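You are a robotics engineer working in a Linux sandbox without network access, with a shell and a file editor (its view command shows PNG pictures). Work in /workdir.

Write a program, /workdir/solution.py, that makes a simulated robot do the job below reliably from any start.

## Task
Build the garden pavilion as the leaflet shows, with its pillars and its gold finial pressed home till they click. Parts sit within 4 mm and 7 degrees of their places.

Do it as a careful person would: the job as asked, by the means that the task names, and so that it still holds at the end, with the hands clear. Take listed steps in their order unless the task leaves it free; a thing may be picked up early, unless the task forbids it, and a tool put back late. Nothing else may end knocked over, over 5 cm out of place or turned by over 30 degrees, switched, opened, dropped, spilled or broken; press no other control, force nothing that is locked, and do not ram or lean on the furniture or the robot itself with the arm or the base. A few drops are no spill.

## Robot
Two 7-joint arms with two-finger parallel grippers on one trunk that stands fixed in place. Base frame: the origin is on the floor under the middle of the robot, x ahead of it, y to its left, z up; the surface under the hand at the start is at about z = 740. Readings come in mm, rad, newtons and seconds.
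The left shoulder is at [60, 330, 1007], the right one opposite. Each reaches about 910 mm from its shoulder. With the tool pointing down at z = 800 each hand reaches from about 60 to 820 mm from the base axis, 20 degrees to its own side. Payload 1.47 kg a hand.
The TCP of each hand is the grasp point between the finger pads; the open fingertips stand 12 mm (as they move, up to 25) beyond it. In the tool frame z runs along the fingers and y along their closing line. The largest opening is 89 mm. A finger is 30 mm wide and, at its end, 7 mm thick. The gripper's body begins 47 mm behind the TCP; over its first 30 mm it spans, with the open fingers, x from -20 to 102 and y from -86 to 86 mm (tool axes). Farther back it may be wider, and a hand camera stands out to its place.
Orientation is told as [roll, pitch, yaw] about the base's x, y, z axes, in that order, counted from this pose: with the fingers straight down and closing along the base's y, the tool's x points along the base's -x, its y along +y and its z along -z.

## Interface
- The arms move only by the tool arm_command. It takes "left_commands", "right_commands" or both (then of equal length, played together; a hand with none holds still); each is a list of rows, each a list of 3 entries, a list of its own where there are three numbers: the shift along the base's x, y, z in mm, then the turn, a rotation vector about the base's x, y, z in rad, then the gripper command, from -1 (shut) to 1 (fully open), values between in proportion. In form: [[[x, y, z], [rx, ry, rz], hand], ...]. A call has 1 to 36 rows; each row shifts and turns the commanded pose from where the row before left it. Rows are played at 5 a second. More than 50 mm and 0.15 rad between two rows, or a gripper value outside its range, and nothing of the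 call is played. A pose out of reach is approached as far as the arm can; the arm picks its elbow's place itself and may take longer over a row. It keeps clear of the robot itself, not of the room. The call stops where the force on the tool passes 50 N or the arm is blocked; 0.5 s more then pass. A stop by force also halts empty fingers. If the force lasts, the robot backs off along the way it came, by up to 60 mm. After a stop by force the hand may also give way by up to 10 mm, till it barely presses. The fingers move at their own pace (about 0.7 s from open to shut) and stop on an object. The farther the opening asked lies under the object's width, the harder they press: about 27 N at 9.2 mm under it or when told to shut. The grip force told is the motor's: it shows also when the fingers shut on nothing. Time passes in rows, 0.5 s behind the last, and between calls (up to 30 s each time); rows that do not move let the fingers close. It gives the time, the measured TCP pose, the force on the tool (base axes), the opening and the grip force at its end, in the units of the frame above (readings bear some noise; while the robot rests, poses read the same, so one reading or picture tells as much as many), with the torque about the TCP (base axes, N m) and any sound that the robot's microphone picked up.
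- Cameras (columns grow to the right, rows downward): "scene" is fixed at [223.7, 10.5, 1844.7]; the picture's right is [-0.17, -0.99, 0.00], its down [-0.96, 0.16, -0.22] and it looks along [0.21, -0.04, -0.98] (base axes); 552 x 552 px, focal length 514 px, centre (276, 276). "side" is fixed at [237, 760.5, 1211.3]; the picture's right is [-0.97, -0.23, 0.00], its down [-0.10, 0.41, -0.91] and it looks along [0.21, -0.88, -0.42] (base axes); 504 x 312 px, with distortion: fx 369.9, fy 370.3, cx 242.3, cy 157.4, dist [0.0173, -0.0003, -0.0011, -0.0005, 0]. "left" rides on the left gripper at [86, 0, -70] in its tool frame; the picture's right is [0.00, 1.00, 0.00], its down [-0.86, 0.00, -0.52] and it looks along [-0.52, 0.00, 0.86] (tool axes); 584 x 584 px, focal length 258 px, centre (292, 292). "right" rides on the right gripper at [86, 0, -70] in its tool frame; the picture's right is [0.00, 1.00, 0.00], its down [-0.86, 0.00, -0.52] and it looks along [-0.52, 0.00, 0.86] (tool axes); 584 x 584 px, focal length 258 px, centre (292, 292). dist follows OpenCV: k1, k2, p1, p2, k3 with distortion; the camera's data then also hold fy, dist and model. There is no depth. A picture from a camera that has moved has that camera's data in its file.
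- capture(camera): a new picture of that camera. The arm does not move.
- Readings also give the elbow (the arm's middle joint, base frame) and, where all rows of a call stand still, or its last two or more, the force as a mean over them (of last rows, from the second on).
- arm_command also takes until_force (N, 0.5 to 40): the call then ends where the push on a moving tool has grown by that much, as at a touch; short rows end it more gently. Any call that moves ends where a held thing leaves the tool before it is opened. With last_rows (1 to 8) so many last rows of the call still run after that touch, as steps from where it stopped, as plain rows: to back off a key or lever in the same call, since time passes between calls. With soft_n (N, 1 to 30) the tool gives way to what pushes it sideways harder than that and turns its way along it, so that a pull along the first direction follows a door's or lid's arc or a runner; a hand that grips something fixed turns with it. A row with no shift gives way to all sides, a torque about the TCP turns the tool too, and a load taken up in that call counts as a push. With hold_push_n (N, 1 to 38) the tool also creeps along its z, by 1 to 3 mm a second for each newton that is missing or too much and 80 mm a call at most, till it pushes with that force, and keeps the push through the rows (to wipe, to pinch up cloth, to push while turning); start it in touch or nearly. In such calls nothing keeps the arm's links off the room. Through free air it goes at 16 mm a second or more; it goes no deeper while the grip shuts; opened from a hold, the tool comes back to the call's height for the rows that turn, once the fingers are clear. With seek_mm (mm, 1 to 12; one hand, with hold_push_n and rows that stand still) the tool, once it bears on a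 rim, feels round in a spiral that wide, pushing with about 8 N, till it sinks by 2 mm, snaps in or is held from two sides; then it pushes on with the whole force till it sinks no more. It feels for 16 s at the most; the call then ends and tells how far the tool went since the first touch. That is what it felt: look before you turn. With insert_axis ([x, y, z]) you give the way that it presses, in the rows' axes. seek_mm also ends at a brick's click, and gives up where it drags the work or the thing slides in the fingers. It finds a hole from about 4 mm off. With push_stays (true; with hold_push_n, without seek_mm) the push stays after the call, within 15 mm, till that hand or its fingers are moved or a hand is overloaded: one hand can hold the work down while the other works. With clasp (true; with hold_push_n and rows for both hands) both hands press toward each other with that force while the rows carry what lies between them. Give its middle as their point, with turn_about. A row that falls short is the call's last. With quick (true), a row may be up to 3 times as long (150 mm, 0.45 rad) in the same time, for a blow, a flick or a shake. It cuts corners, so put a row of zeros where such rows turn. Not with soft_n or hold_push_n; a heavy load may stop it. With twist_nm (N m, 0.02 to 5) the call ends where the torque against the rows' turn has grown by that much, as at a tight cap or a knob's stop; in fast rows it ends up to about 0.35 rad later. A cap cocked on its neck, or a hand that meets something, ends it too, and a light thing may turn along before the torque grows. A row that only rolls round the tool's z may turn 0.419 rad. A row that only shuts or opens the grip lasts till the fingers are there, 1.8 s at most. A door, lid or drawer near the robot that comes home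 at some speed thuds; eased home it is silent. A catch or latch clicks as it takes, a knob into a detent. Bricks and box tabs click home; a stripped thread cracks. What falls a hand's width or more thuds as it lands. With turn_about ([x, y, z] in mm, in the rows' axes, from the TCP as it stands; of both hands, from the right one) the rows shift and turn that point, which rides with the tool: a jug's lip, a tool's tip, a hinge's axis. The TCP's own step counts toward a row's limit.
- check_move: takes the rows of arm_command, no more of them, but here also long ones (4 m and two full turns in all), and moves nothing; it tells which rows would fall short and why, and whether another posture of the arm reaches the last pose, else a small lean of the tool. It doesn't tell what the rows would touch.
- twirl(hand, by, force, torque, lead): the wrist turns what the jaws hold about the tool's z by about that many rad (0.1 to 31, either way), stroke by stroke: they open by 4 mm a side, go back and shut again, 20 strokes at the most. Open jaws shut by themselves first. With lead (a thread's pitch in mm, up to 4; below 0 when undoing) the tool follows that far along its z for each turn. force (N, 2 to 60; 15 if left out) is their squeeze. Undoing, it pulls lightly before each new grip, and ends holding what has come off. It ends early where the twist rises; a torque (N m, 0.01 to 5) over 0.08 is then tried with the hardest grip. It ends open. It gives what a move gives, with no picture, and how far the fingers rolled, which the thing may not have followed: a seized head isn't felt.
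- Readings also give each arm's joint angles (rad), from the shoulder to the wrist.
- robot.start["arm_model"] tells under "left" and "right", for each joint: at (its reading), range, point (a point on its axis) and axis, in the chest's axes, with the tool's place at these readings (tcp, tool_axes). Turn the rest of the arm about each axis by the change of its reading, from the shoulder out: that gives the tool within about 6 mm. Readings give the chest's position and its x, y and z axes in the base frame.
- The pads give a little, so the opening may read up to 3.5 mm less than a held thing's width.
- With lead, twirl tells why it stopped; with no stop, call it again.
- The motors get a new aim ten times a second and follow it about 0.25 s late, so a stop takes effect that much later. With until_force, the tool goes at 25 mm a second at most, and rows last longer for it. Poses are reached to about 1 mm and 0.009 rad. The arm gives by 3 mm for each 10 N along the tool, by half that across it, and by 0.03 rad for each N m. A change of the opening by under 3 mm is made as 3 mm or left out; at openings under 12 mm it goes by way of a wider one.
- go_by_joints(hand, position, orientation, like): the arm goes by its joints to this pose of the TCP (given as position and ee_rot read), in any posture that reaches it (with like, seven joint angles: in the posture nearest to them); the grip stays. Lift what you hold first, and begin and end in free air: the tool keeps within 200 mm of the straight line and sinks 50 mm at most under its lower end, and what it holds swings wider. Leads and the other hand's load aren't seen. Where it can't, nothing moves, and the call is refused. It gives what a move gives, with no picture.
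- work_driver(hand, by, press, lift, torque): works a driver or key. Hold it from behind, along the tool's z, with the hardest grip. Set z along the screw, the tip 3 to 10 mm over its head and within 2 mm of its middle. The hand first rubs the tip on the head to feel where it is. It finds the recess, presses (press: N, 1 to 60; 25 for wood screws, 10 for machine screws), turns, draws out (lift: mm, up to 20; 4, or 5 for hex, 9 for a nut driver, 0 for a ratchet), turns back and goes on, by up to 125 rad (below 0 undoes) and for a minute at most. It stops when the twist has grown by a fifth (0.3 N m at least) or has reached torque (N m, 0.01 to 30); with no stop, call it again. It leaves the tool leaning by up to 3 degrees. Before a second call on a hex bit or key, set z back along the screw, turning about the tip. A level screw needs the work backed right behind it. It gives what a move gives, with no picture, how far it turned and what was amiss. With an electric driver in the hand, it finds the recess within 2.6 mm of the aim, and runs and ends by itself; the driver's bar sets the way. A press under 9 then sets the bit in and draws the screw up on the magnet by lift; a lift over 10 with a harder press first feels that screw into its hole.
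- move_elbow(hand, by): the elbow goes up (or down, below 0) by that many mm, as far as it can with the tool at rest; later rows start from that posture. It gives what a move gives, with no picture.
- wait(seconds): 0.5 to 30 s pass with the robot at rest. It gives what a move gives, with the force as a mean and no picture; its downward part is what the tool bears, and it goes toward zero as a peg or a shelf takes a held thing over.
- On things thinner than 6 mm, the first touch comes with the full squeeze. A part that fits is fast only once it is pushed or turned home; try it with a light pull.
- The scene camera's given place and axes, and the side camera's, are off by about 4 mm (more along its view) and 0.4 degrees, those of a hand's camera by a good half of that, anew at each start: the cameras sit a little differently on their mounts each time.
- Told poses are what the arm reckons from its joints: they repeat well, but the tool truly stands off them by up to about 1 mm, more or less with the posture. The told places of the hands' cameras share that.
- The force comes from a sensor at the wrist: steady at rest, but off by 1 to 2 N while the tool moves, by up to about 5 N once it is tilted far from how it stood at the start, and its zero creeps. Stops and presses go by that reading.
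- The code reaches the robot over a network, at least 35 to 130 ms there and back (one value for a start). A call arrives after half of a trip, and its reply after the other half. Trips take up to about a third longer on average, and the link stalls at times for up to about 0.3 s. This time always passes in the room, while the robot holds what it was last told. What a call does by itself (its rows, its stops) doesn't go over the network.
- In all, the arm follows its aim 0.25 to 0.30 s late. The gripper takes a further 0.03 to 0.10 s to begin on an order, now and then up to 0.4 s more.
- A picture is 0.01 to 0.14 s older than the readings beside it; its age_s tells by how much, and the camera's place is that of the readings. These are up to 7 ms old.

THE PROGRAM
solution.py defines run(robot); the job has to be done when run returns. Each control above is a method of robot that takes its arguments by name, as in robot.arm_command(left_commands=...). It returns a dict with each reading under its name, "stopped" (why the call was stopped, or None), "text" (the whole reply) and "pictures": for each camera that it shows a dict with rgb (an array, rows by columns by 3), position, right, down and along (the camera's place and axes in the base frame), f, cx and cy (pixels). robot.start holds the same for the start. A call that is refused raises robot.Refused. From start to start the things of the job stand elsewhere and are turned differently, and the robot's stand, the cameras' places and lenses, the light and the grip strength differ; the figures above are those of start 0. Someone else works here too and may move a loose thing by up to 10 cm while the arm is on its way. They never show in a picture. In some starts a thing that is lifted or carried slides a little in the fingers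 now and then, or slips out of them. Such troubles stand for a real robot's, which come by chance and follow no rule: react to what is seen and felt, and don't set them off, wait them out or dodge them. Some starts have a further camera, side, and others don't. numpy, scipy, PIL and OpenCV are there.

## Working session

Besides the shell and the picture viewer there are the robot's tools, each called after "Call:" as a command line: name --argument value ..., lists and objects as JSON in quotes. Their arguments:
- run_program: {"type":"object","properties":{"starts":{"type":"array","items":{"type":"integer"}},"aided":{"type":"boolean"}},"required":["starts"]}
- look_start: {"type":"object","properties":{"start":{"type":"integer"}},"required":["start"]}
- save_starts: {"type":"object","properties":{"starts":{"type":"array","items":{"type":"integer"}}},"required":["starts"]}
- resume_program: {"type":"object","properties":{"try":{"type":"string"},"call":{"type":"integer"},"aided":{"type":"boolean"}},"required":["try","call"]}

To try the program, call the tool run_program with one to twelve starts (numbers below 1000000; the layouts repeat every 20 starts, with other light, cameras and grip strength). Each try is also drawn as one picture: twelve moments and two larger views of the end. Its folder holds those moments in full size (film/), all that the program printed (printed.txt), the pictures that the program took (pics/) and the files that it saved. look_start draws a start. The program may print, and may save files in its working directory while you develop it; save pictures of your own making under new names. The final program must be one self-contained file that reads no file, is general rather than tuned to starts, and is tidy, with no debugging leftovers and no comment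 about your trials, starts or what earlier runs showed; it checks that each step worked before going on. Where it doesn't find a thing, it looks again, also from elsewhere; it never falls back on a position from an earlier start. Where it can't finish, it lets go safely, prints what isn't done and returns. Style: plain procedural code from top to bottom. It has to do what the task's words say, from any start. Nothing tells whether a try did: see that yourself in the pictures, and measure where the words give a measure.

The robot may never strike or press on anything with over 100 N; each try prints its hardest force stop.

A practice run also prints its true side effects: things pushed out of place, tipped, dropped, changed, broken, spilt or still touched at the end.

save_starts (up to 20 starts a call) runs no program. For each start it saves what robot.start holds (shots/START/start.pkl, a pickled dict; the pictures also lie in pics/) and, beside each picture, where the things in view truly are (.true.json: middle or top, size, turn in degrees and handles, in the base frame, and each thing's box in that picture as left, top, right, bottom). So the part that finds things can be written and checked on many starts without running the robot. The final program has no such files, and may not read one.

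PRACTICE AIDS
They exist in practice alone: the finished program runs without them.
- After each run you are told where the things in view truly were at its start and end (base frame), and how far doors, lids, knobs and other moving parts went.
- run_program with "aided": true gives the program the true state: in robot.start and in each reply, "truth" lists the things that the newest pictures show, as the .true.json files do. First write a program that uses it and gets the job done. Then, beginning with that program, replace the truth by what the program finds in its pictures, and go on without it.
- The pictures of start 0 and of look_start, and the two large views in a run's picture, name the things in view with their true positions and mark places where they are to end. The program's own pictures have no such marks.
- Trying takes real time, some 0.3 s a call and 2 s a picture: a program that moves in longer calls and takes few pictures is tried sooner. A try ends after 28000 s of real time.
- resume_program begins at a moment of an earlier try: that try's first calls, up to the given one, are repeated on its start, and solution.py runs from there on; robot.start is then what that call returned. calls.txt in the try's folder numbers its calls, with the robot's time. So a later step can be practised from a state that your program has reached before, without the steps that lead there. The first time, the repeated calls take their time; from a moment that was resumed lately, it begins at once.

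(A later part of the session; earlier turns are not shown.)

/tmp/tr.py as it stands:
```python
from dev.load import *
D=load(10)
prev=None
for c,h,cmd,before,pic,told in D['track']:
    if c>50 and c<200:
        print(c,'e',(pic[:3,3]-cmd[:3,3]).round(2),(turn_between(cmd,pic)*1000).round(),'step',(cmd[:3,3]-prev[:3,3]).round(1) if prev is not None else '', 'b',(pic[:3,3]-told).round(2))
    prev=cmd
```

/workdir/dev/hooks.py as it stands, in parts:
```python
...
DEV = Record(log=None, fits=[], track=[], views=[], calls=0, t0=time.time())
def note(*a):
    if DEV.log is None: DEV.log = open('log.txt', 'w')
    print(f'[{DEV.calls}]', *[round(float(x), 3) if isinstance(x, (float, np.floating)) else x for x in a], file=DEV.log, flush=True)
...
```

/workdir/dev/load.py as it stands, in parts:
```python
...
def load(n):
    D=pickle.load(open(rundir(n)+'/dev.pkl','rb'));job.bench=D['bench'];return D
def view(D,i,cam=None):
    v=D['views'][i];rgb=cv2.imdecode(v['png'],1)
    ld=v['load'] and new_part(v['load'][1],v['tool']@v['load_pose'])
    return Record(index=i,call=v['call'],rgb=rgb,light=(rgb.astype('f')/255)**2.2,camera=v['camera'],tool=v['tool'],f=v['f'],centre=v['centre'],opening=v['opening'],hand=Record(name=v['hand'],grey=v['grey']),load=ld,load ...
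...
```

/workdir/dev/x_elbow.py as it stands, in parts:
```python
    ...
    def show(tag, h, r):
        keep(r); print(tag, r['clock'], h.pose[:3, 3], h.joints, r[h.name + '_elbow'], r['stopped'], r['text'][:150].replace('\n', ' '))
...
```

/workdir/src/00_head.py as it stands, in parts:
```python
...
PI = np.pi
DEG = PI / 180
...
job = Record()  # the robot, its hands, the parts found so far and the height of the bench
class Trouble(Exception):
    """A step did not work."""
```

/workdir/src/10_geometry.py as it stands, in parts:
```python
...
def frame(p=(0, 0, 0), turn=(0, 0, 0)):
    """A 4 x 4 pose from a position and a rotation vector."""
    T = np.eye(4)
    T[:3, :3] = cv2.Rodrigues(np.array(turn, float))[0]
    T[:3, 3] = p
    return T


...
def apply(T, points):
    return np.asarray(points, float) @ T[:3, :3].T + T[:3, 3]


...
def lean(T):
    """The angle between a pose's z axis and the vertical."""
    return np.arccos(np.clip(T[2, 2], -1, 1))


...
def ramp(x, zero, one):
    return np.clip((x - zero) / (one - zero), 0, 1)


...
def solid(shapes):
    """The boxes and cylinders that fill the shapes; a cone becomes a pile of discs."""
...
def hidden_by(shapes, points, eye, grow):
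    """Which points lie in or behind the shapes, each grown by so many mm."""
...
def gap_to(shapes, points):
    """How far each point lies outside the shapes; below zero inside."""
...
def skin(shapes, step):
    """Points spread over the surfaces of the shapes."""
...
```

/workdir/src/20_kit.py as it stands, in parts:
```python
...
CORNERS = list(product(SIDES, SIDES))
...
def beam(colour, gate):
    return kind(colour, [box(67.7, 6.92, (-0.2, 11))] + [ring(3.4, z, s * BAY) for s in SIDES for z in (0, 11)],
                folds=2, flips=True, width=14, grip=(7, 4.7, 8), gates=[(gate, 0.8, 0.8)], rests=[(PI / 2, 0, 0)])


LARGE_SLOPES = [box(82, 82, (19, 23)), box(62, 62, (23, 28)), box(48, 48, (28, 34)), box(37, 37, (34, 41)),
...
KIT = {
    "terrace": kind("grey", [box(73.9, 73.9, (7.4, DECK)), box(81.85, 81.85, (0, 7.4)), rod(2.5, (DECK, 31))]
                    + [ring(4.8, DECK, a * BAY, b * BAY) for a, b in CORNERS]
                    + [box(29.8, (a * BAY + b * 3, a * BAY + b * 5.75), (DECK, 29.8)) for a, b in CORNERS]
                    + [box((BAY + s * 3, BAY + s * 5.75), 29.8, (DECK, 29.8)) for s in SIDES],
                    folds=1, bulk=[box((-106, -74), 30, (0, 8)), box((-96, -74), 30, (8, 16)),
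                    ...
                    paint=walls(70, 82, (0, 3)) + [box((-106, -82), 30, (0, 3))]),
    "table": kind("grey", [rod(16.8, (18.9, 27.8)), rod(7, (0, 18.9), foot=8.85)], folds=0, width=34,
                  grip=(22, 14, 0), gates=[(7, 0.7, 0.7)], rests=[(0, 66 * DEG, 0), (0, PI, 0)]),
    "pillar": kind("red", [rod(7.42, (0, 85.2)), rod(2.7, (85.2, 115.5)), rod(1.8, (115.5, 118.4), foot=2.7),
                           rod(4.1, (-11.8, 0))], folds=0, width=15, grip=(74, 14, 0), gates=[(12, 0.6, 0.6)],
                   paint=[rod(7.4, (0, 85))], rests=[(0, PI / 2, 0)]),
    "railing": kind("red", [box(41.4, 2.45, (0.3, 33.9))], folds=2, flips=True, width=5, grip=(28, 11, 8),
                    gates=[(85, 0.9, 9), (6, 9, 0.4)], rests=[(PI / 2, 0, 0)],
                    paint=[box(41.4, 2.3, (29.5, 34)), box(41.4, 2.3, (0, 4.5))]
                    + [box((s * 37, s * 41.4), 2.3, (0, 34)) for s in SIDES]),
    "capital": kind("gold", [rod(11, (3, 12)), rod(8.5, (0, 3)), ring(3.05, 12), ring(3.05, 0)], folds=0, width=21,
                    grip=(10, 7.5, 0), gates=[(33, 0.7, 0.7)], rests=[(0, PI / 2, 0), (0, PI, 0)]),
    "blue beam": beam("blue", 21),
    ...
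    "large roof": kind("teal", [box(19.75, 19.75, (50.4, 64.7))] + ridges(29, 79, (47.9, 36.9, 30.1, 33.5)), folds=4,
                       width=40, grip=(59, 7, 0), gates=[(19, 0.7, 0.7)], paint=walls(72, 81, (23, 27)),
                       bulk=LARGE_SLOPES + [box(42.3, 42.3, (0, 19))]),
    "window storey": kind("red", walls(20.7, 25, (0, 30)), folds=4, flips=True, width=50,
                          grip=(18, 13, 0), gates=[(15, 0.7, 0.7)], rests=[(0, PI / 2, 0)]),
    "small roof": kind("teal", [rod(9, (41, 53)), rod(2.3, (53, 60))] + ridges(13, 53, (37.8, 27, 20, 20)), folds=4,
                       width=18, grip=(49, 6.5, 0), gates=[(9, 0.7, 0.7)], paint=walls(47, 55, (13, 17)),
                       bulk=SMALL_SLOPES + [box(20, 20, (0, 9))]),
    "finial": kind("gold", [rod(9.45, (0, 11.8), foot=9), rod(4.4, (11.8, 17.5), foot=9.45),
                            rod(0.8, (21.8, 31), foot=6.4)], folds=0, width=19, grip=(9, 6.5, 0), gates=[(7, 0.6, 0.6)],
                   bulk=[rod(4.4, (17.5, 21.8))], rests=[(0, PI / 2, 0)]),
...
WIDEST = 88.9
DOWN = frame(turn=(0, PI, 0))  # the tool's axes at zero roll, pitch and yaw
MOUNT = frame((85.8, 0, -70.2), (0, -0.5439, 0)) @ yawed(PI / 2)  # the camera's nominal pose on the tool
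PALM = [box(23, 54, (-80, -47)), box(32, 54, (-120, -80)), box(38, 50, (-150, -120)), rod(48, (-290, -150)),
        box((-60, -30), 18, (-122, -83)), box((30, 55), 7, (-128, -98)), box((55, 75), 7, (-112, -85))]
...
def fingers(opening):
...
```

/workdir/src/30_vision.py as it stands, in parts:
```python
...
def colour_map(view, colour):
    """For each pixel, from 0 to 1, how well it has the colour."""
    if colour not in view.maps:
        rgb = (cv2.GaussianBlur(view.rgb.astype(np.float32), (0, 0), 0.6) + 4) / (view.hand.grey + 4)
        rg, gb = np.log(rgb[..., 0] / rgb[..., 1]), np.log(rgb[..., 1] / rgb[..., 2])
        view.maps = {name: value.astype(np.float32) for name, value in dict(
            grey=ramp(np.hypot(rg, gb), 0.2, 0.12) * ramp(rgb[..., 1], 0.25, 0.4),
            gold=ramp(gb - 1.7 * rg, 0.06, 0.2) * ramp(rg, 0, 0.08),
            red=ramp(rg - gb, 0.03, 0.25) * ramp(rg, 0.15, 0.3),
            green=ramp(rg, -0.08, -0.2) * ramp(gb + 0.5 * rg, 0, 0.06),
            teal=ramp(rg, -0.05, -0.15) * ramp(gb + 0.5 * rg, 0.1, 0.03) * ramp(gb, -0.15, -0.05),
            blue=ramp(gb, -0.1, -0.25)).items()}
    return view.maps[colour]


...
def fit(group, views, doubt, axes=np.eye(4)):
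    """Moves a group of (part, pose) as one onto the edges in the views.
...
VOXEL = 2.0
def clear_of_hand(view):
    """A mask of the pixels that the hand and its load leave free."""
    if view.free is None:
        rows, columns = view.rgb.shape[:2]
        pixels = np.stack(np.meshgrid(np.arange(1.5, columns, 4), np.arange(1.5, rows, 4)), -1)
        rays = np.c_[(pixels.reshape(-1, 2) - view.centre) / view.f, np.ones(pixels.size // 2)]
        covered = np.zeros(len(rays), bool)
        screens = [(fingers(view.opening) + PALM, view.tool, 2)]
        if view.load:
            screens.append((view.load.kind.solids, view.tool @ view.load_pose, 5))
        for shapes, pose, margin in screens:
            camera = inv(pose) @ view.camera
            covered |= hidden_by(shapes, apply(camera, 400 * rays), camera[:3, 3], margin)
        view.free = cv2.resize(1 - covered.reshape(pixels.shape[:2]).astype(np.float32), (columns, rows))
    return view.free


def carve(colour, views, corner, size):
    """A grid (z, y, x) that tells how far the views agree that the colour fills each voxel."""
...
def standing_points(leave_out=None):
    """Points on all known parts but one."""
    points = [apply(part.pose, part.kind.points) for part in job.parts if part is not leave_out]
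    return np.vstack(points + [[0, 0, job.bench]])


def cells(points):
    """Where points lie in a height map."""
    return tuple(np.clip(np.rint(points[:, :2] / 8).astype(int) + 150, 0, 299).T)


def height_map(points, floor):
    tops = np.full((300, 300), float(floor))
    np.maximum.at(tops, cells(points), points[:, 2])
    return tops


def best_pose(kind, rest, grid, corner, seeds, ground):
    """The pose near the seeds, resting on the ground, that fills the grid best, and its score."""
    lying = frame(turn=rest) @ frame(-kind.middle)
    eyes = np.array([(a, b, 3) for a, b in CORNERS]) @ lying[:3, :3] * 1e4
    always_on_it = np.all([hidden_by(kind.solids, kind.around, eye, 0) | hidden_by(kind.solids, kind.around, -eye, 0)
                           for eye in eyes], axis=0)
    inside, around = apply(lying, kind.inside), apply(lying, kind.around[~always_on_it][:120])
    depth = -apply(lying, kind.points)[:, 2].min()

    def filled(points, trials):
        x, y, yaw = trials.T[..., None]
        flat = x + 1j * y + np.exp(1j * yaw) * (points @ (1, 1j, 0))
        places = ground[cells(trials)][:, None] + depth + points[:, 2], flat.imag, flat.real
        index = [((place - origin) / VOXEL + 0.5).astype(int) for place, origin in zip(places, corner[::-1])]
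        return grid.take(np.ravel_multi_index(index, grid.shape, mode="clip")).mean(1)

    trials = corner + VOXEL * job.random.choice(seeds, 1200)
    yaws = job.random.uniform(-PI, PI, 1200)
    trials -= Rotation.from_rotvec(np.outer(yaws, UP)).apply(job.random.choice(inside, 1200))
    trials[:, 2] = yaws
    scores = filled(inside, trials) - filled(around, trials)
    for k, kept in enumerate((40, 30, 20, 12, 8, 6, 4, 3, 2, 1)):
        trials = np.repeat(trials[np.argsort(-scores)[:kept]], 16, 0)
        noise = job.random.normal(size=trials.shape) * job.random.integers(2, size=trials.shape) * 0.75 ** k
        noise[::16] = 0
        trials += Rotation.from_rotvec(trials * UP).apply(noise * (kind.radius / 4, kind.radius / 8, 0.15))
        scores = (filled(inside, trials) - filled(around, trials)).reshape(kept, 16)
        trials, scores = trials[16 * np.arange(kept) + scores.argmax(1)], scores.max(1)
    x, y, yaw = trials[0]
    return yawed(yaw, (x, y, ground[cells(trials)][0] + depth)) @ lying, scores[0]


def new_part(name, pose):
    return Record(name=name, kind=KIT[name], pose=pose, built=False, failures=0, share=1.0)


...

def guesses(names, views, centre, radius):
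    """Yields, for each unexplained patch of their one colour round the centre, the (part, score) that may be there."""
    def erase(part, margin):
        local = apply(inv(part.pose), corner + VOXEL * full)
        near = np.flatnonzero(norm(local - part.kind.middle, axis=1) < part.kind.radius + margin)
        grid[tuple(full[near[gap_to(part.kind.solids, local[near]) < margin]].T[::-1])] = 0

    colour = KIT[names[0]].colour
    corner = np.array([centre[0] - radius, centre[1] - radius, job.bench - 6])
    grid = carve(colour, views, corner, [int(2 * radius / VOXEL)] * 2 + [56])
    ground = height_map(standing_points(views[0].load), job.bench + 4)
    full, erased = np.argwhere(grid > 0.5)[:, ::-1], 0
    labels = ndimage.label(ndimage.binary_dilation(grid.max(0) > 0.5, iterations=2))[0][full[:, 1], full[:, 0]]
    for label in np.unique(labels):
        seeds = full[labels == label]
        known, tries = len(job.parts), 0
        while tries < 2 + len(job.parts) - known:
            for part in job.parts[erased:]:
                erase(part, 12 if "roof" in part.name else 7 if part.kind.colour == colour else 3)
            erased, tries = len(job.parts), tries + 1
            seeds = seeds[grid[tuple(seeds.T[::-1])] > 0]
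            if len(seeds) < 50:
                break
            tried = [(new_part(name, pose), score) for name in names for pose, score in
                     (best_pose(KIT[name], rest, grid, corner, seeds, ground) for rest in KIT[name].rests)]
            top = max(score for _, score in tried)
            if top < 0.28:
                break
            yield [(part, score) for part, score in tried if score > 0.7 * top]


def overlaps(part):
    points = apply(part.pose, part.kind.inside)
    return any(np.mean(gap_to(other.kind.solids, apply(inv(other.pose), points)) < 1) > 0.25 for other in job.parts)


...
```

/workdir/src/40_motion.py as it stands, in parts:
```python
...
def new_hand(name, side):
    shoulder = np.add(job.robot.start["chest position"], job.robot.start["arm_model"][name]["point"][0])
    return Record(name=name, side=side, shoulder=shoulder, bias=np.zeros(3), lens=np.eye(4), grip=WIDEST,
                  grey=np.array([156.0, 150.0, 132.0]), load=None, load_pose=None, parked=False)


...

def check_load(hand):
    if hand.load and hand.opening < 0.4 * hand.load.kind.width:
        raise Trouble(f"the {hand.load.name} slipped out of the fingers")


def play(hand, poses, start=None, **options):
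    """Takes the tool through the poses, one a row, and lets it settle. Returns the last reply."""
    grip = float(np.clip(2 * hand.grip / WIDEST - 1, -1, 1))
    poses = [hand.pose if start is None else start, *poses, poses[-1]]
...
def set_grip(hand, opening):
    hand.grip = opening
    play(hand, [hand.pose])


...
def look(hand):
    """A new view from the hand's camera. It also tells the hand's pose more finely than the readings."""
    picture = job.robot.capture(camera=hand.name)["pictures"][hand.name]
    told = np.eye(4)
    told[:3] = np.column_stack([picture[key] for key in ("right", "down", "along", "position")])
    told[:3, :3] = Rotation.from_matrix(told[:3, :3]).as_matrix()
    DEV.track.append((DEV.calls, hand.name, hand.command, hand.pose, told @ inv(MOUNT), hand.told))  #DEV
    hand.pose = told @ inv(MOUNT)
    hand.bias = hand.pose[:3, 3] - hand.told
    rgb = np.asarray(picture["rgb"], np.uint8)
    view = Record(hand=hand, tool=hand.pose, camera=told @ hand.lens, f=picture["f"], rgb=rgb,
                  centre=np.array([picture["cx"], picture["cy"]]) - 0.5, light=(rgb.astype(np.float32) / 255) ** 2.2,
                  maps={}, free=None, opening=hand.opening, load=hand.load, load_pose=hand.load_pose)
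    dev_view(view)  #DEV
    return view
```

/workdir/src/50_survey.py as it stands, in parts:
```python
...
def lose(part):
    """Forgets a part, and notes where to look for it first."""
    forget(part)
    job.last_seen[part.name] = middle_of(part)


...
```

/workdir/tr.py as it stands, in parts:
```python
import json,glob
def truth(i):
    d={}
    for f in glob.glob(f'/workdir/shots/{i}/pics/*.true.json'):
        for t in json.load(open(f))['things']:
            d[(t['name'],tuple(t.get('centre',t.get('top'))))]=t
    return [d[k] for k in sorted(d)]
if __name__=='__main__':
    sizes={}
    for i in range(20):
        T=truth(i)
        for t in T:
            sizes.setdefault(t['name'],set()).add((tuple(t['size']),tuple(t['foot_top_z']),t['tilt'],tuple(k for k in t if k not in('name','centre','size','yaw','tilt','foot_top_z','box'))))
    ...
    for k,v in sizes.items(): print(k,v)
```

View /workdir/pics/a.png

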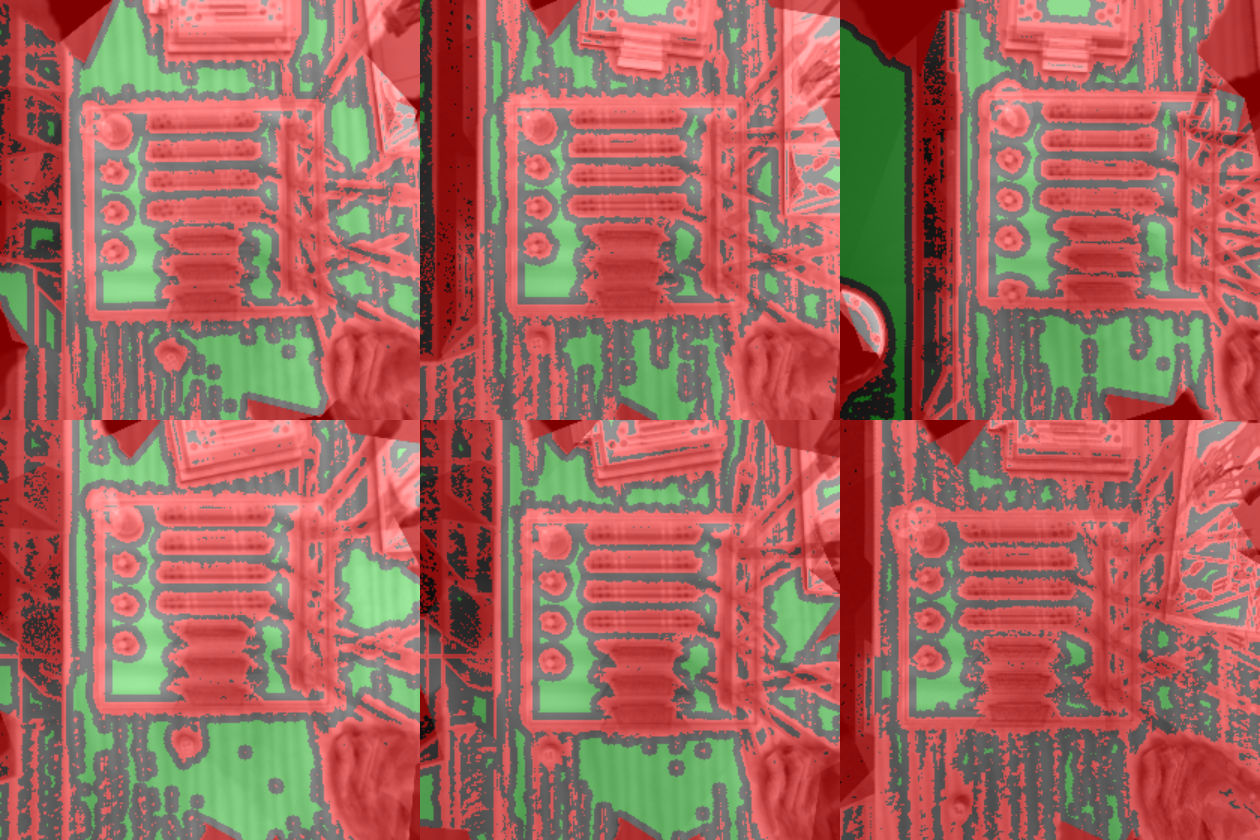

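```bash
cd /workdir && cp -r src /tmp/src_014 && cat > /tmp/e.py <<'EOF'
from dev.ed import *
# ---- kit
fn('20','kind','''
def grip(width, height, depth, span=0, turn=(0, 0, 0)):
    """A way to hold a part. The fingers close on this width at this height, along its y unless they are turned.

    Their tips reach so deep beyond that point, and the point may move by the span along the part's x.
    """
    return Record(width=width, height=height, depth=depth, span=span, turn=turn)


def kind(colour, edges, folds, grips=(), gates=(), bulk=(), paint=None, rests=(), flips=False):
    """Describes a kind of part, upright in its own frame.

    edges are the shapes that show in a picture, bulk is what else it fills, and paint lists the
    shapes that bear its colour. It looks the same folds times in a turn (0: round), and also upside
    down if it flips. It is built in with the first of the grips; the others serve to set it up again.
    gates are the heights above its place at which it has to thread in, each with the play along and
    across the fingers. rests are the turns that lay it down in other ways.
    """
    solids = solid(edges) + list(bulk)
    points = skin(solids, 5)
    painted = solid(paint or edges)
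    inside = skin([dict(s, half=np.maximum(s["half"] - 1.5, 0.1)) for s in painted], 3)
    around = skin([dict(s, half=s["half"] + 5) for s in solids], 4)
    around = around[(gap_to(solids, around) > 4) & (gap_to(painted, around) < 10)]
    pick = np.random.default_rng(0).permutation
    return Record(colour=colour, edges=edges, solids=solids, points=points, inside=pick(inside)[:100],
                  around=pick(around)[:1000], middle=(points.min(0) + points.max(0)) / 2,
                  radius=norm(np.ptp(points, axis=0)) / 2, folds=folds, flips=flips, grips=grips, gates=gates,
                  rests=[(0, 0, 0), *rests])
''')
sub('20','''folds=2, flips=True, width=14, grip=(7, 4.7, 8), gates=[(gate, 0.8, 0.8)], rests=[(PI / 2, 0, 0)])''',
'''folds=2, flips=True, grips=[grip(14, 7, 4.7, 8), grip(11, 5.4, -1.8, 35, (PI / 2, 0, 0))],
                gates=[(gate, 0.8, 0.8)], rests=[(PI / 4, 0, 0), (PI / 2, 0, 0)])''')
sub('20','''folds=0, width=34,
                  grip=(22, 14, 0), gates=[(7, 0.7, 0.7)], rests=[(0, 66 * DEG, 0), (0, PI, 0)]),''','''folds=0,
                  grips=[grip(34, 22, 14)], gates=[(7, 0.7, 0.7)], rests=[(0, 67.5 * DEG, 0), (0, PI / 2, 0), (0, PI, 0)]),''')
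sub('20','''folds=0, width=15, grip=(74, 14, 0), gates=[(12, 0.6, 0.6)],
                   paint''','''folds=0, grips=[grip(15, 74, 14), grip(15, 45, 5), grip(15, 15, 5)],
                   gates=[(12, 0.6, 0.6)], paint''')
sub('20','''flips=True, width=5, grip=(28, 11, 8),
''','''flips=True,
                    grips=[grip(5, 28, 11, 8), grip(83, 26, 8, turn=(0, 0, PI / 2)), grip(34, 17, 1.2, 25, (PI / 2, 0, 0))],
''')
sub('20','''folds=0, width=21,
                    grip=(10, 7.5, 0),''','''folds=0,
                    grips=[grip(21, 9, 6.5)],''')
sub('20','width=40, grip=(59, 7, 0)','grips=[grip(40, 59, 7)]')
sub('20','''flips=True, width=50,
                          grip=(18, 13, 0),''','''flips=True,
                          grips=[grip(50, 18, 13)],''')
sub('20','width=18, grip=(49, 6.5, 0)','grips=[grip(18, 49, 6.5)]')
sub('20','width=19, grip=(9, 6.5, 0)','grips=[grip(19, 9, 6.5)]')

# ---- vision
sub('30','''        rg, gb = np.log(rgb[..., 0] / rgb[..., 1]), np.log(rgb[..., 1] / rgb[..., 2])
''','''        rg, gb, tone = np.log(rgb[..., 0] / rgb[..., 1]), np.log(rgb[..., 1] / rgb[..., 2]), np.log(rgb.sum(2))
''')
sub('30','''            blue=ramp(gb, -0.1, -0.25)).items()}''','''            blue=ramp(gb, -0.1, -0.25),
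            even=ramp(ndimage.gaussian_gradient_magnitude(tone, 1), 0.2, 0)).items()}''')
sub('30','how well it has the colour."""','how well it has the colour; "even" stands for any colour without edges."""')
fn('30','best_pose','''
def best_pose(kind, rest, grid, corner, seeds, ground):
    """The pose near the seeds that fills the grid best, and its score. With no ground to rest on, it may lie askew."""
    lying = frame(turn=rest) @ frame(-kind.middle)
    eyes = np.array([(a, b, 3) for a, b in CORNERS]) @ lying[:3, :3] * 1e4
    always_on_it = np.all([hidden_by(kind.solids, kind.around, eye, 0) | hidden_by(kind.solids, kind.around, -eye, 0)
                           for eye in eyes], axis=0)
    inside, around = apply(lying, kind.inside), apply(lying, kind.around[~always_on_it][:120])
    depth = -apply(lying, kind.points)[:, 2].min()
    spread = np.array([kind.radius / 4, kind.radius / 8, 8, 0.3, 0.3, 0.15]) * (ground is None or (1, 1, 0, 0, 0, 1))

    def filled(points):
        index = ((turns @ points.T + (places - corner)[..., None]) / VOXEL + 0.5).astype(int)
        return grid.take(np.ravel_multi_index(tuple(index.swapaxes(0, 1)[::-1]), grid.shape, mode="clip")).mean(1)

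    def scored():
        if ground is not None:
            places[:, 2] = ground[cells(places)] + depth
        return filled(inside) - filled(around)

    turns = Rotation.from_euler("xyz", np.c_[job.random.normal(size=(1200, 2)) * spread[3:5],
                                             job.random.uniform(-PI, PI, 1200)]).as_matrix()
    places = corner + VOXEL * job.random.choice(seeds, 1200) - (turns * job.random.choice(inside, (1200, 1))).sum(2)
    scores = scored()
    for k, kept in enumerate((40, 30, 20, 12, 8, 6, 4, 3, 2, 1)):
        parents = np.repeat(np.argsort(-scores)[:kept], 16)
        noise = job.random.normal(size=(16 * kept, 6)) * job.random.integers(2, size=(16 * kept, 6)) * spread * 0.75 ** k
        noise[::16] = 0
        places = places[parents] + (turns[parents] * noise[:, None, :3]).sum(2)
        turns = turns[parents] @ Rotation.from_rotvec(noise[:, 3:]).as_matrix()
        scores = scored()
        best = 16 * np.arange(kept) + scores.reshape(kept, 16).argmax(1)
        places, turns, scores = places[best], turns[best], scores[best]
    return frame(places[0], Rotation.from_matrix(turns[0]).as_rotvec()) @ lying, scores[0]
''')
sub('30','built=False, failures=0, share=1.0)','built=False, strayed=False, share=1.0, bumps=[])')
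sub('30','def guesses(names, views, centre, radius):','def guesses(names, views, centre, radius, askew):')
sub('30','''[int(2 * radius / VOXEL)] * 2 + [56])
    ground = height_map(standing_points(views[0].load), job.bench + 4)
''','''[int(2 * radius / VOXEL)] * 2 + [int(top / VOXEL)])
''')
sub('30','''    grid = carve(colour, views''','''    ground = height_map(standing_points(), job.bench + 4)
    top = max(112, askew * (ground.max() - corner[2] + 40))
    grid = carve(colour, views''')
sub('30','''            tried = [(new_part(name, pose), score) for name in names for pose, score in
                     (best_pose(KIT[name], rest, grid, corner, seeds, ground) for rest in KIT[name].rests)]
            top = max(score for _, score in tried)
            if top < 0.28:
                break
            yield [(part, score) for part, score in tried if score > 0.7 * top]
''','''            tried = [(name, *best_pose(KIT[name], rest, grid, corner, seeds, floor))
                     for name in names for rest in KIT[name].rests for floor in [ground] + [None, None] * askew]
            best = max(score for _, _, score in tried)
            if best < 0.28:
                break
            yield [(new_part(name, pose), score) for name, pose, score in tried if score > 0.7 * best]
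''')
fn('30','find','''
def find(names, views, centre, strayed):
    """Adds to the known parts all others of these kinds that the views show. Strayed ones may lie any way."""
    tilt = 0.06 if strayed else 0.015
    for colour in ("teal", "grey", "blue", "green", "red", "gold"):
        alike = [name for name in names if KIT[name].colour == colour]
        for rivals in guesses(alike, views, centre, 280, strayed) if alike else ():
            checked = []
            for part, score in rivals:
                if not overlaps(part):
                    part.pose, part.share = fit([(part, part.pose)], views, (1.5, 1.5, 3, tilt, tilt, 0.04))
                    part.strayed = strayed
                    if part.share > 0.6:
                        checked.append((part.share + score / 2, part))
            if checked:
                job.parts.append(max(checked, key=lambda entry: entry[0])[1])
                note("found", job.parts[-1].name, job.parts[-1].share, job.parts[-1].pose[:3, 3], round(lean(job.parts[-1].pose) / DEG), "NOTE" * strayed)  #DEV
''')
sub('30','''"""A mask of the pixels that the hand and its load leave free."""''','''"""A mask of the pixels that the hand leaves free."""''')
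sub('30','''        covered = np.zeros(len(rays), bool)
        screens = [(fingers(view.opening) + PALM, view.tool, 2)]
        if view.load:
            screens.append((view.load.kind.solids, view.tool @ view.load_pose, 5))
        for shapes, pose, margin in screens:
            camera = inv(pose) @ view.camera
            covered |= hidden_by(shapes, apply(camera, 400 * rays), camera[:3, 3], margin)
''','''        covered = hidden_by(fingers(view.opening) + PALM, apply(MOUNT, 400 * rays), MOUNT[:3, 3], 2)
''')

# ---- motion
sub('40','load=None, load_pose=None, parked=False)','load=None, load_pose=None, parked=False, ready=False)')
fn('40','keep','''
def listen(reply):
    job.clicked |= any(sound in str(reply.get("heard")) for sound in ("snap", "click"))
    return reply


def keep(reply):
    """Takes over the readings of a reply."""
    for hand in job.hands:
        hand.told, angles, hand.force, hand.joints, hand.opening = (
            np.array(reply[f"{hand.name}_{key}"], float)
            for key in ("position", "ee_rot", "contact_force", "joint angles", "opening"))
        hand.pose = frame(hand.told + hand.bias, Rotation.from_euler("xyz", angles).as_rotvec()) @ DOWN
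    return listen(reply)
''')
fn('40','check_load','''
def check_load(hand):
    if hand.load and hand.opening < 0.4 * hand.width:
        part, hand.load = hand.load, None
        part.pose = hand.pose @ hand.load_pose
        lose(part)
        raise Trouble(f"the {part.name} slipped out of the fingers")
''')
sub('40','job.robot.capture(camera=hand.name)["pictures"]','listen(job.robot.capture(camera=hand.name))["pictures"]')
sub('40','hand.grip = opening\n','hand.grip = min(opening, WIDEST)\n')
EOF
python3 -c "exec(open('/tmp/e.py').read())"; cat dev/t_find.py dev/t_plan.py; grep -h "building" runs/01[134]*/log.txt | awk '{print $3}' | sort -n | head -8 | tr '\n' ' ';  grep -h "PLACED" runs/01[34]*/log.txt | cut -c1-130 | sed -E 's/ +/ /g'
```

```text
from dev.load import *
import dev.load as L, collections
for n in sys.argv[1:]:
    D=load(n);log=[]
    L.note=lambda *a:log.append(a)
    job.terrace=new_part('terrace',[F for F in D['fits'] if F['group'][0][1]=='terrace' and F['views'][0]<18][-1]['group'][0][2]);job.terrace.built=True;job.parts=[job.terrace]
    c=job.terrace.pose[:3,3];names=[k for k in KIT if k!='terrace'];t=time.time()
    VR=[view(D,i) for i in range(9,13)];VL=[view(D,i) for i in range(18,22)]
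    if n.startswith('8.'):
      for idx,W in((range(0,9),VR),(range(13,18),VL)):
        T0=[F for F in D['fits'] if F['views']==[idx[-1]]][0]['result'];V=[view(D,i) for i in idx];P=[fit([(job.terrace,T0)],[v],(4,4,3,.006,.006,.015))[0] for v in V]
        marks=np.array([(a*60,b*60,DECK) for a,b in CORNERS])
        def mis(x):
            pts=apply(T0@frame(x[6:9],x[9:12]),marks)
            return np.r_[np.ravel([project(Record(camera=v.camera@frame(x[:3],x[3:6]),f=v.f,centre=v.centre),pts)-project(v,apply(p,marks)) for v,p in zip(V,P)]),.15*x[:3],100*x[3:6]]
        x=least_squares(mis,np.zeros(12),x_scale='jac').x
        import re
        l=[l for l in open(rundir(n)+'/log.txt') if 'calibrated '+W[0].hand.name in l][0];o=np.array(re.findall(r'-?\d+\.\d*',l),float)
        for w in W: w.camera=w.camera@inv(frame(o[:3],o[3:6]/1e3))@frame(x[:3],x[3:6])
    t=time.time()
    find(names,VR,c+(-30,-285,0),280);find(names,VL,c+(-30,300,0),280)
    print(n,round(time.time()-t),dict(collections.Counter(p.name for p in job.parts)))
    acc={tuple(a[2]) for a in log if a[0]=='found'}
    print(' ok ',' '.join(f"{a[1][:5]}:{a[2]:.2f}/{a[3]:.2f}"+(f"/L{a[5]}" if a[5]>2 else '') for a in log if a[0]!='found' and tuple(a[4]) in acc))
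    print(' rej',' '.join(f"{a[1][:5]}:{a[2]:.2f}/{a[3]:.2f}/L{a[5]}" for a in log if a[0]!='found' and tuple(a[4]) not in acc and a[3]>.6),len(log))
    G=[(p,p.pose) for p in job.parts]
    save([draw(v,G,640,half=200,centre=(292,200)) for v in (VR[0],VR[2],VL[0],VL[2])],2,'f'+n)
from dev.load import *
from tr import truth
NAME={'tiny round table':'table','gold capital':'capital','lattice railing':'railing','stone terrace':'terrace'}
def layout(i):
    job.robot=Record(start=pickle.load(open(f'/workdir/shots/{i}/start.pkl','rb')))
    job.hands=new_hand('left',1),new_hand('right',-1);job.places=leaflet();job.bench=740.
    T={}
    for t in truth(i): T.setdefault(NAME.get(t['name'],t['name']),[]).append(t)
    t=T['terrace'][0];P=yawed((t['yaw']+90)*DEG,t['centre'][:2]+[740])@frame((12,0,0))
    job.terrace=new_part('terrace',P);job.terrace.built=True;job.parts=[job.terrace]
    t=T['table'][0];B=yawed((t['yaw']+90)*DEG,t['centre'][:2]+[746])
    add=lambda n,x,y,z=0:job.parts.append(new_part(n,B@frame((x,y,z))))
    add('table',0,0)
    for k in range(3): add('capital',0,54+52*k);add('railing',118,143+38*k,0)
    for k in range(4): add(('green beam','blue beam')[k%2],118,-9+38*k);add('pillar',237,15+60*k,12.4)
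    c=max(T['capital'],key=lambda t:t['centre'][1]) if 'capital' in T else None
    if c and c['foot_top_z'][0]<743: job.parts.append(new_part('capital',frame(c['centre'][:2]+[740])))
    else: add('capital',0,210)
    for n in('large roof','small roof','window storey'): t=T[n][0];job.parts.append(new_part(n,yawed(t['yaw']*DEG,t['centre'][:2]+[746])))
    t=T['small roof'][0];job.parts.append(new_part('finial',yawed((t['yaw']+90)*DEG,t['centre'][:2]+[746])@frame((144,23,0))))
if __name__=='__main__':
  for i in map(int,sys.argv[1:]):
    layout(i);out=[];t0=time.time()
    while todo:=[p for p in job.places if not p.part]:
        todo=[p for p in todo if p.name==todo[0].name]
        o=[(plan(q,q.pose,goal_of(p)),q,p) for p in todo for q in job.parts if q.name==p.name and not q.built]
        hard=max(todo,key=lambda p:min(e[0].cost for e in o if e[2] is p))
        b,q,p=min([e for e in o if e[2] is hard],key=lambda e:e[0].cost)
        out.append(f"{p.name[:2]}:{b.cost:.1f}"+(b.hand.name[0]+(f"{np.arcsin(b.put[2,0])/DEG:.0f}" if abs(b.put[2,0])>.01 else '') if b.cost<99 else ''))
        q.pose=goal_of(p);q.built=True;p.part=q
    print(i,round(time.time()-t0),' '.join(out))
0.0 0.0 0.574 0.575 0.576 0.58 0.581 0.583 [103] PLACED table 0.976 [ 0.08 -0.43 23.71] [ 0.07 -0.43 -0.29] [-0.05 0.11 -0. ]
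[148] PLACED pillar 0.891 [49.78 50.05 24.09] [-0.22 0.06 0.09] [ 0.09 0.06 -0. ]
[208] PLACED pillar 0.871 [ 49.79 -50.01 24.06] [-0.21 -0.01 0.06] [ 0.1 0.05 -0. ]
[251] PLACED pillar 0.839 [-50. -50.1 23.98] [ 0. -0.1 -0.02] [ 0.04 -0.09 0. ]
[287] PLACED pillar 0.838 [-50.1 50.04 24.03] [-0.1 0.04 0.03] [ 0.09 -0.09 0. ]
[334] PLACED railing 0.944 [50.16 0.5 23.27] [ 0.16 0.5 -0.74] [-0.02 0.01 0.05]
[381] PLACED railing 0.918 [ 0.14 50.43 22.95] [ 0.15 0.43 -1.05] [ 0.03 -0.01 0.45]
[416] PLACED railing 0.923 [ 0.61 -49.83 23.63] [ 0.61 0.16 -0.37] [-0.06 0.01 0.48]
[450] PLACED capital 0.952 [ 50.11 50.1 109.33] [0.19 0.19 0.23] [-0.01 0.01 -0. ]
[476] PLACED capital 0.911 [-49.83 50.12 109.08] [0.46 0.24 0.04] [-0. 0.01 -0. ]
[510] PLACED capital 0.974 [-49.81 -50.34 109.04] [ 0.37 -0.06 0.06] [ 0.06 -0.01 -0. ]
[541] PLACED capital 0.906 [ 50.43 -50. 109.41] [0.52 0.29 0.35] [-0.02 -0.02 0. ]
[570] PLACED blue beam 0.931 [ -0.09 50.48 121.3 ] [0.18 0.62 0.09] [-0.04 -0.05 0.09]
[597] PLACED blue beam 0.961 [ 0.35 -50.69 121.04] [ 0.53 -0.4 0.01] [ 0.01 0.14 -0.14]
[627] PLACED green beam 0.935 [ 50.22 -0.26 132.21] [ 0.43 -0.03 0.08] [-0.01 -0.01 0.12]
[656] PLACED green beam 0.943 [-50.23 -0.5 132.12] [-0.02 -0.21 0.09] [0.02 0.02 0.12]
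[100] PLACED table 0.946 [-0.27 0.18 23.63] [ 0.17 0.28 -0.37] [0.01 0.13 0. ]
[145] PLACED pillar 0.824 [-50.13 49.84 23.87] [-0.17 0.12 -0.13] [-0.08 -0.01 -0. ]
[187] PLACED pillar 0.859 [ 49.94 -50.19 24.11] [-0.19 0.04 0.11] [ 0.05 -0.09 -0. ]
[231] PLACED pillar 0.779 [50.05 49.88 24.42] [-0.12 -0.06 0.42] [ 0.07 -0.1 -0. ]
[269] PLACED pillar 0.846 [-50.1 -50.36 23.79] [-0.37 0.08 -0.21] [-0.02 -0.1 -0. ]
[123] PLACED table 0.975 [ 0.37 -0.15 23.67] [-0.16 -0.37 -0.33] [-0.05 0.12 0. ]
[89] PLACED table 0.976 [-0.19 -0.1 23.68] [ 0.2 0.08 -0.32] [-0.01 0.14 -0. ]
[140] PLACED pillar 0.799 [-49.98 50.21 24.21] [-0.04 -0.21 0.21] [-0.12 -0.2 0. ]
[182] PLACED pillar 0.765 [-49.84 -50.12 24.3 ] [-0.14 0.13 0.3 ] [ 0.05 -0.09 -0.01]
[224] PLACED pillar 0.853 [50.13 50.35 24.39] [-0.17 -0.34 0.39] [-0.18 -0.12 0. ]
[259] PLACED pillar 0.805 [ 50.16 -49.91 24.2 ] [-0.17 -0.07 0.2 ] [-0.02 -0.17 0. ]
[299] PLACED railing 0.814 [ 0.01 50.08 23.32] [-0.02 -0.07 -0.68] [-0. -0.02 0.02]
[88] PLACED table 0.972 [ 0.44 -0.01 23.68] [ 0.04 -0.44 -0.32] [-0.06 0.1 -0. ]
[127] PLACED pillar 0.892 [-49.89 -49.97 24. ] [ 0.04 -0.11 0. ] [-0.09 -0.14 0. ]
[176] PLACED pillar 0.8 [50.16 49.95 24.72] [-0.03 -0.16 0.72] [-0.02 -0.03 0. ]
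[216] PLACED pillar 0.849 [-50.12 49.85 24.26] [-0.16 0.1 0.26] [ 0.11 -0.02 -0. ]
[254] PLACED pillar 0.835 [ 49.94 -49.89 24.5 ] [0.11 0.07 0.5 ] [ 0.15 -0.04 0. ]
[309] PLACED railing 0.775 [49.72 0.04 23.56] [ 0. 0.28 -0.44] [-0.02 -0.01 0.22]
[339] PLACED railing 0.922 [ 0.41 50.16 23.61] [ 0.21 -0.38 -0.39] [ 0.02 -0.01 -0.06]
[375] PLACED railing 0.76 [ 0.07 -49.64 23.65] [ 0.37 -0.03 -0.35] [0.01 0.01 0.18]
[404] PLACED capital 0.955 [-49.39 50.17 109.61] [ 0.41 -0.37 0.35] [-0.03 0. 0. ]
[435] PLACED capital 0.938 [-49.57 -50.14 109.3 ] [ 0.27 -0.39 0.3 ] [-0. 0.02 -0. ]
[473] PLACED capital 0.937 [ 50.05 50.02 109.47] [ 0.12 0.26 -0.26] [ 0.01 -0.01 0. ]
[92] PLACED table 0.945 [ 0.28 -0.1 23.69] [-0.28 0.11 -0.3 ] [-0.04 0.15 -0. ]
[131] PLACED pillar 0.887 [-49.97 -49.81 24.39] [-0.03 -0.19 0.39] [-0.01 0.06 -0. ]
[180] PLACED pillar 0.861 [50.07 50.04 24.32] [-0.07 -0.04 0.32] [-0.01 0.04 -0. ]
[100] PLACED table 0.906 [-0.12 -0.33 23.67] [ 0.17 0.31 -0.33] [-0.06 0.11 -0. ]
[136] PLACED pillar 0.668 [-49.91 49.88 24.13] [-0.08 0.13 0.13] [ 0.04 0.06 -0. ]
[179] PLACED pillar 0.748 [ 50.02 -50.08 24.31] [-0.01 0.08 0.31] [ 0.04 -0.04 -0. ]
[217] PLACED pillar 0.712 [50.05 50. 24.11] [-0.05 0.01 0.11] [ 0.01 0.02 -0. ]
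[256] PLACED pillar 0.733 [-49.88 -50.14 23.96] [-0.1 0.15 -0.04] [ 0.03 0.01 -0. ]
[311] PLACED railing 0.988 [49.91 0.39 22.96] [ 0.03 -0.4 -1.04] [ 0.02 0. -0.01]
[84] PLACED table 0.977 [ 0.25 0.27 23.76] [-0.18 -0.32 -0.24] [-0.01 0.09 0. ]
[119] PLACED pillar 0.844 [49.88 50.01 24.06] [0.12 0.02 0.06] [ 0.1 -0.15 0. ]
[168] PLACED pillar 0.844 [-50.37 -50.06 24.36] [0.34 0.15 0.36] [ 0.08 -0.15 0. ]
[691] PLACED large roof 0.826 [ 0.69 0.11 123.94] [ 0.4 0.37 -0.23] [ 0.04 0.16 -0.21]
[727] PLACED window storey 0.88 [ 1.01 0.24 173.24] [ 0.15 0.14 -1.1 ] [ 0.04 -0.03 -0.4 ]
[752] PLACED small roof 0.897 [ 1.07 0.33 195.03] [0.11 0.15 0.8 ] [0.24 0.16 0.01]
[791] PLACED finial 0.792 [ 2.39 0.12 250.46] [1.12 0.12 2.43] [ 0.06 0.01 -0. ]
```

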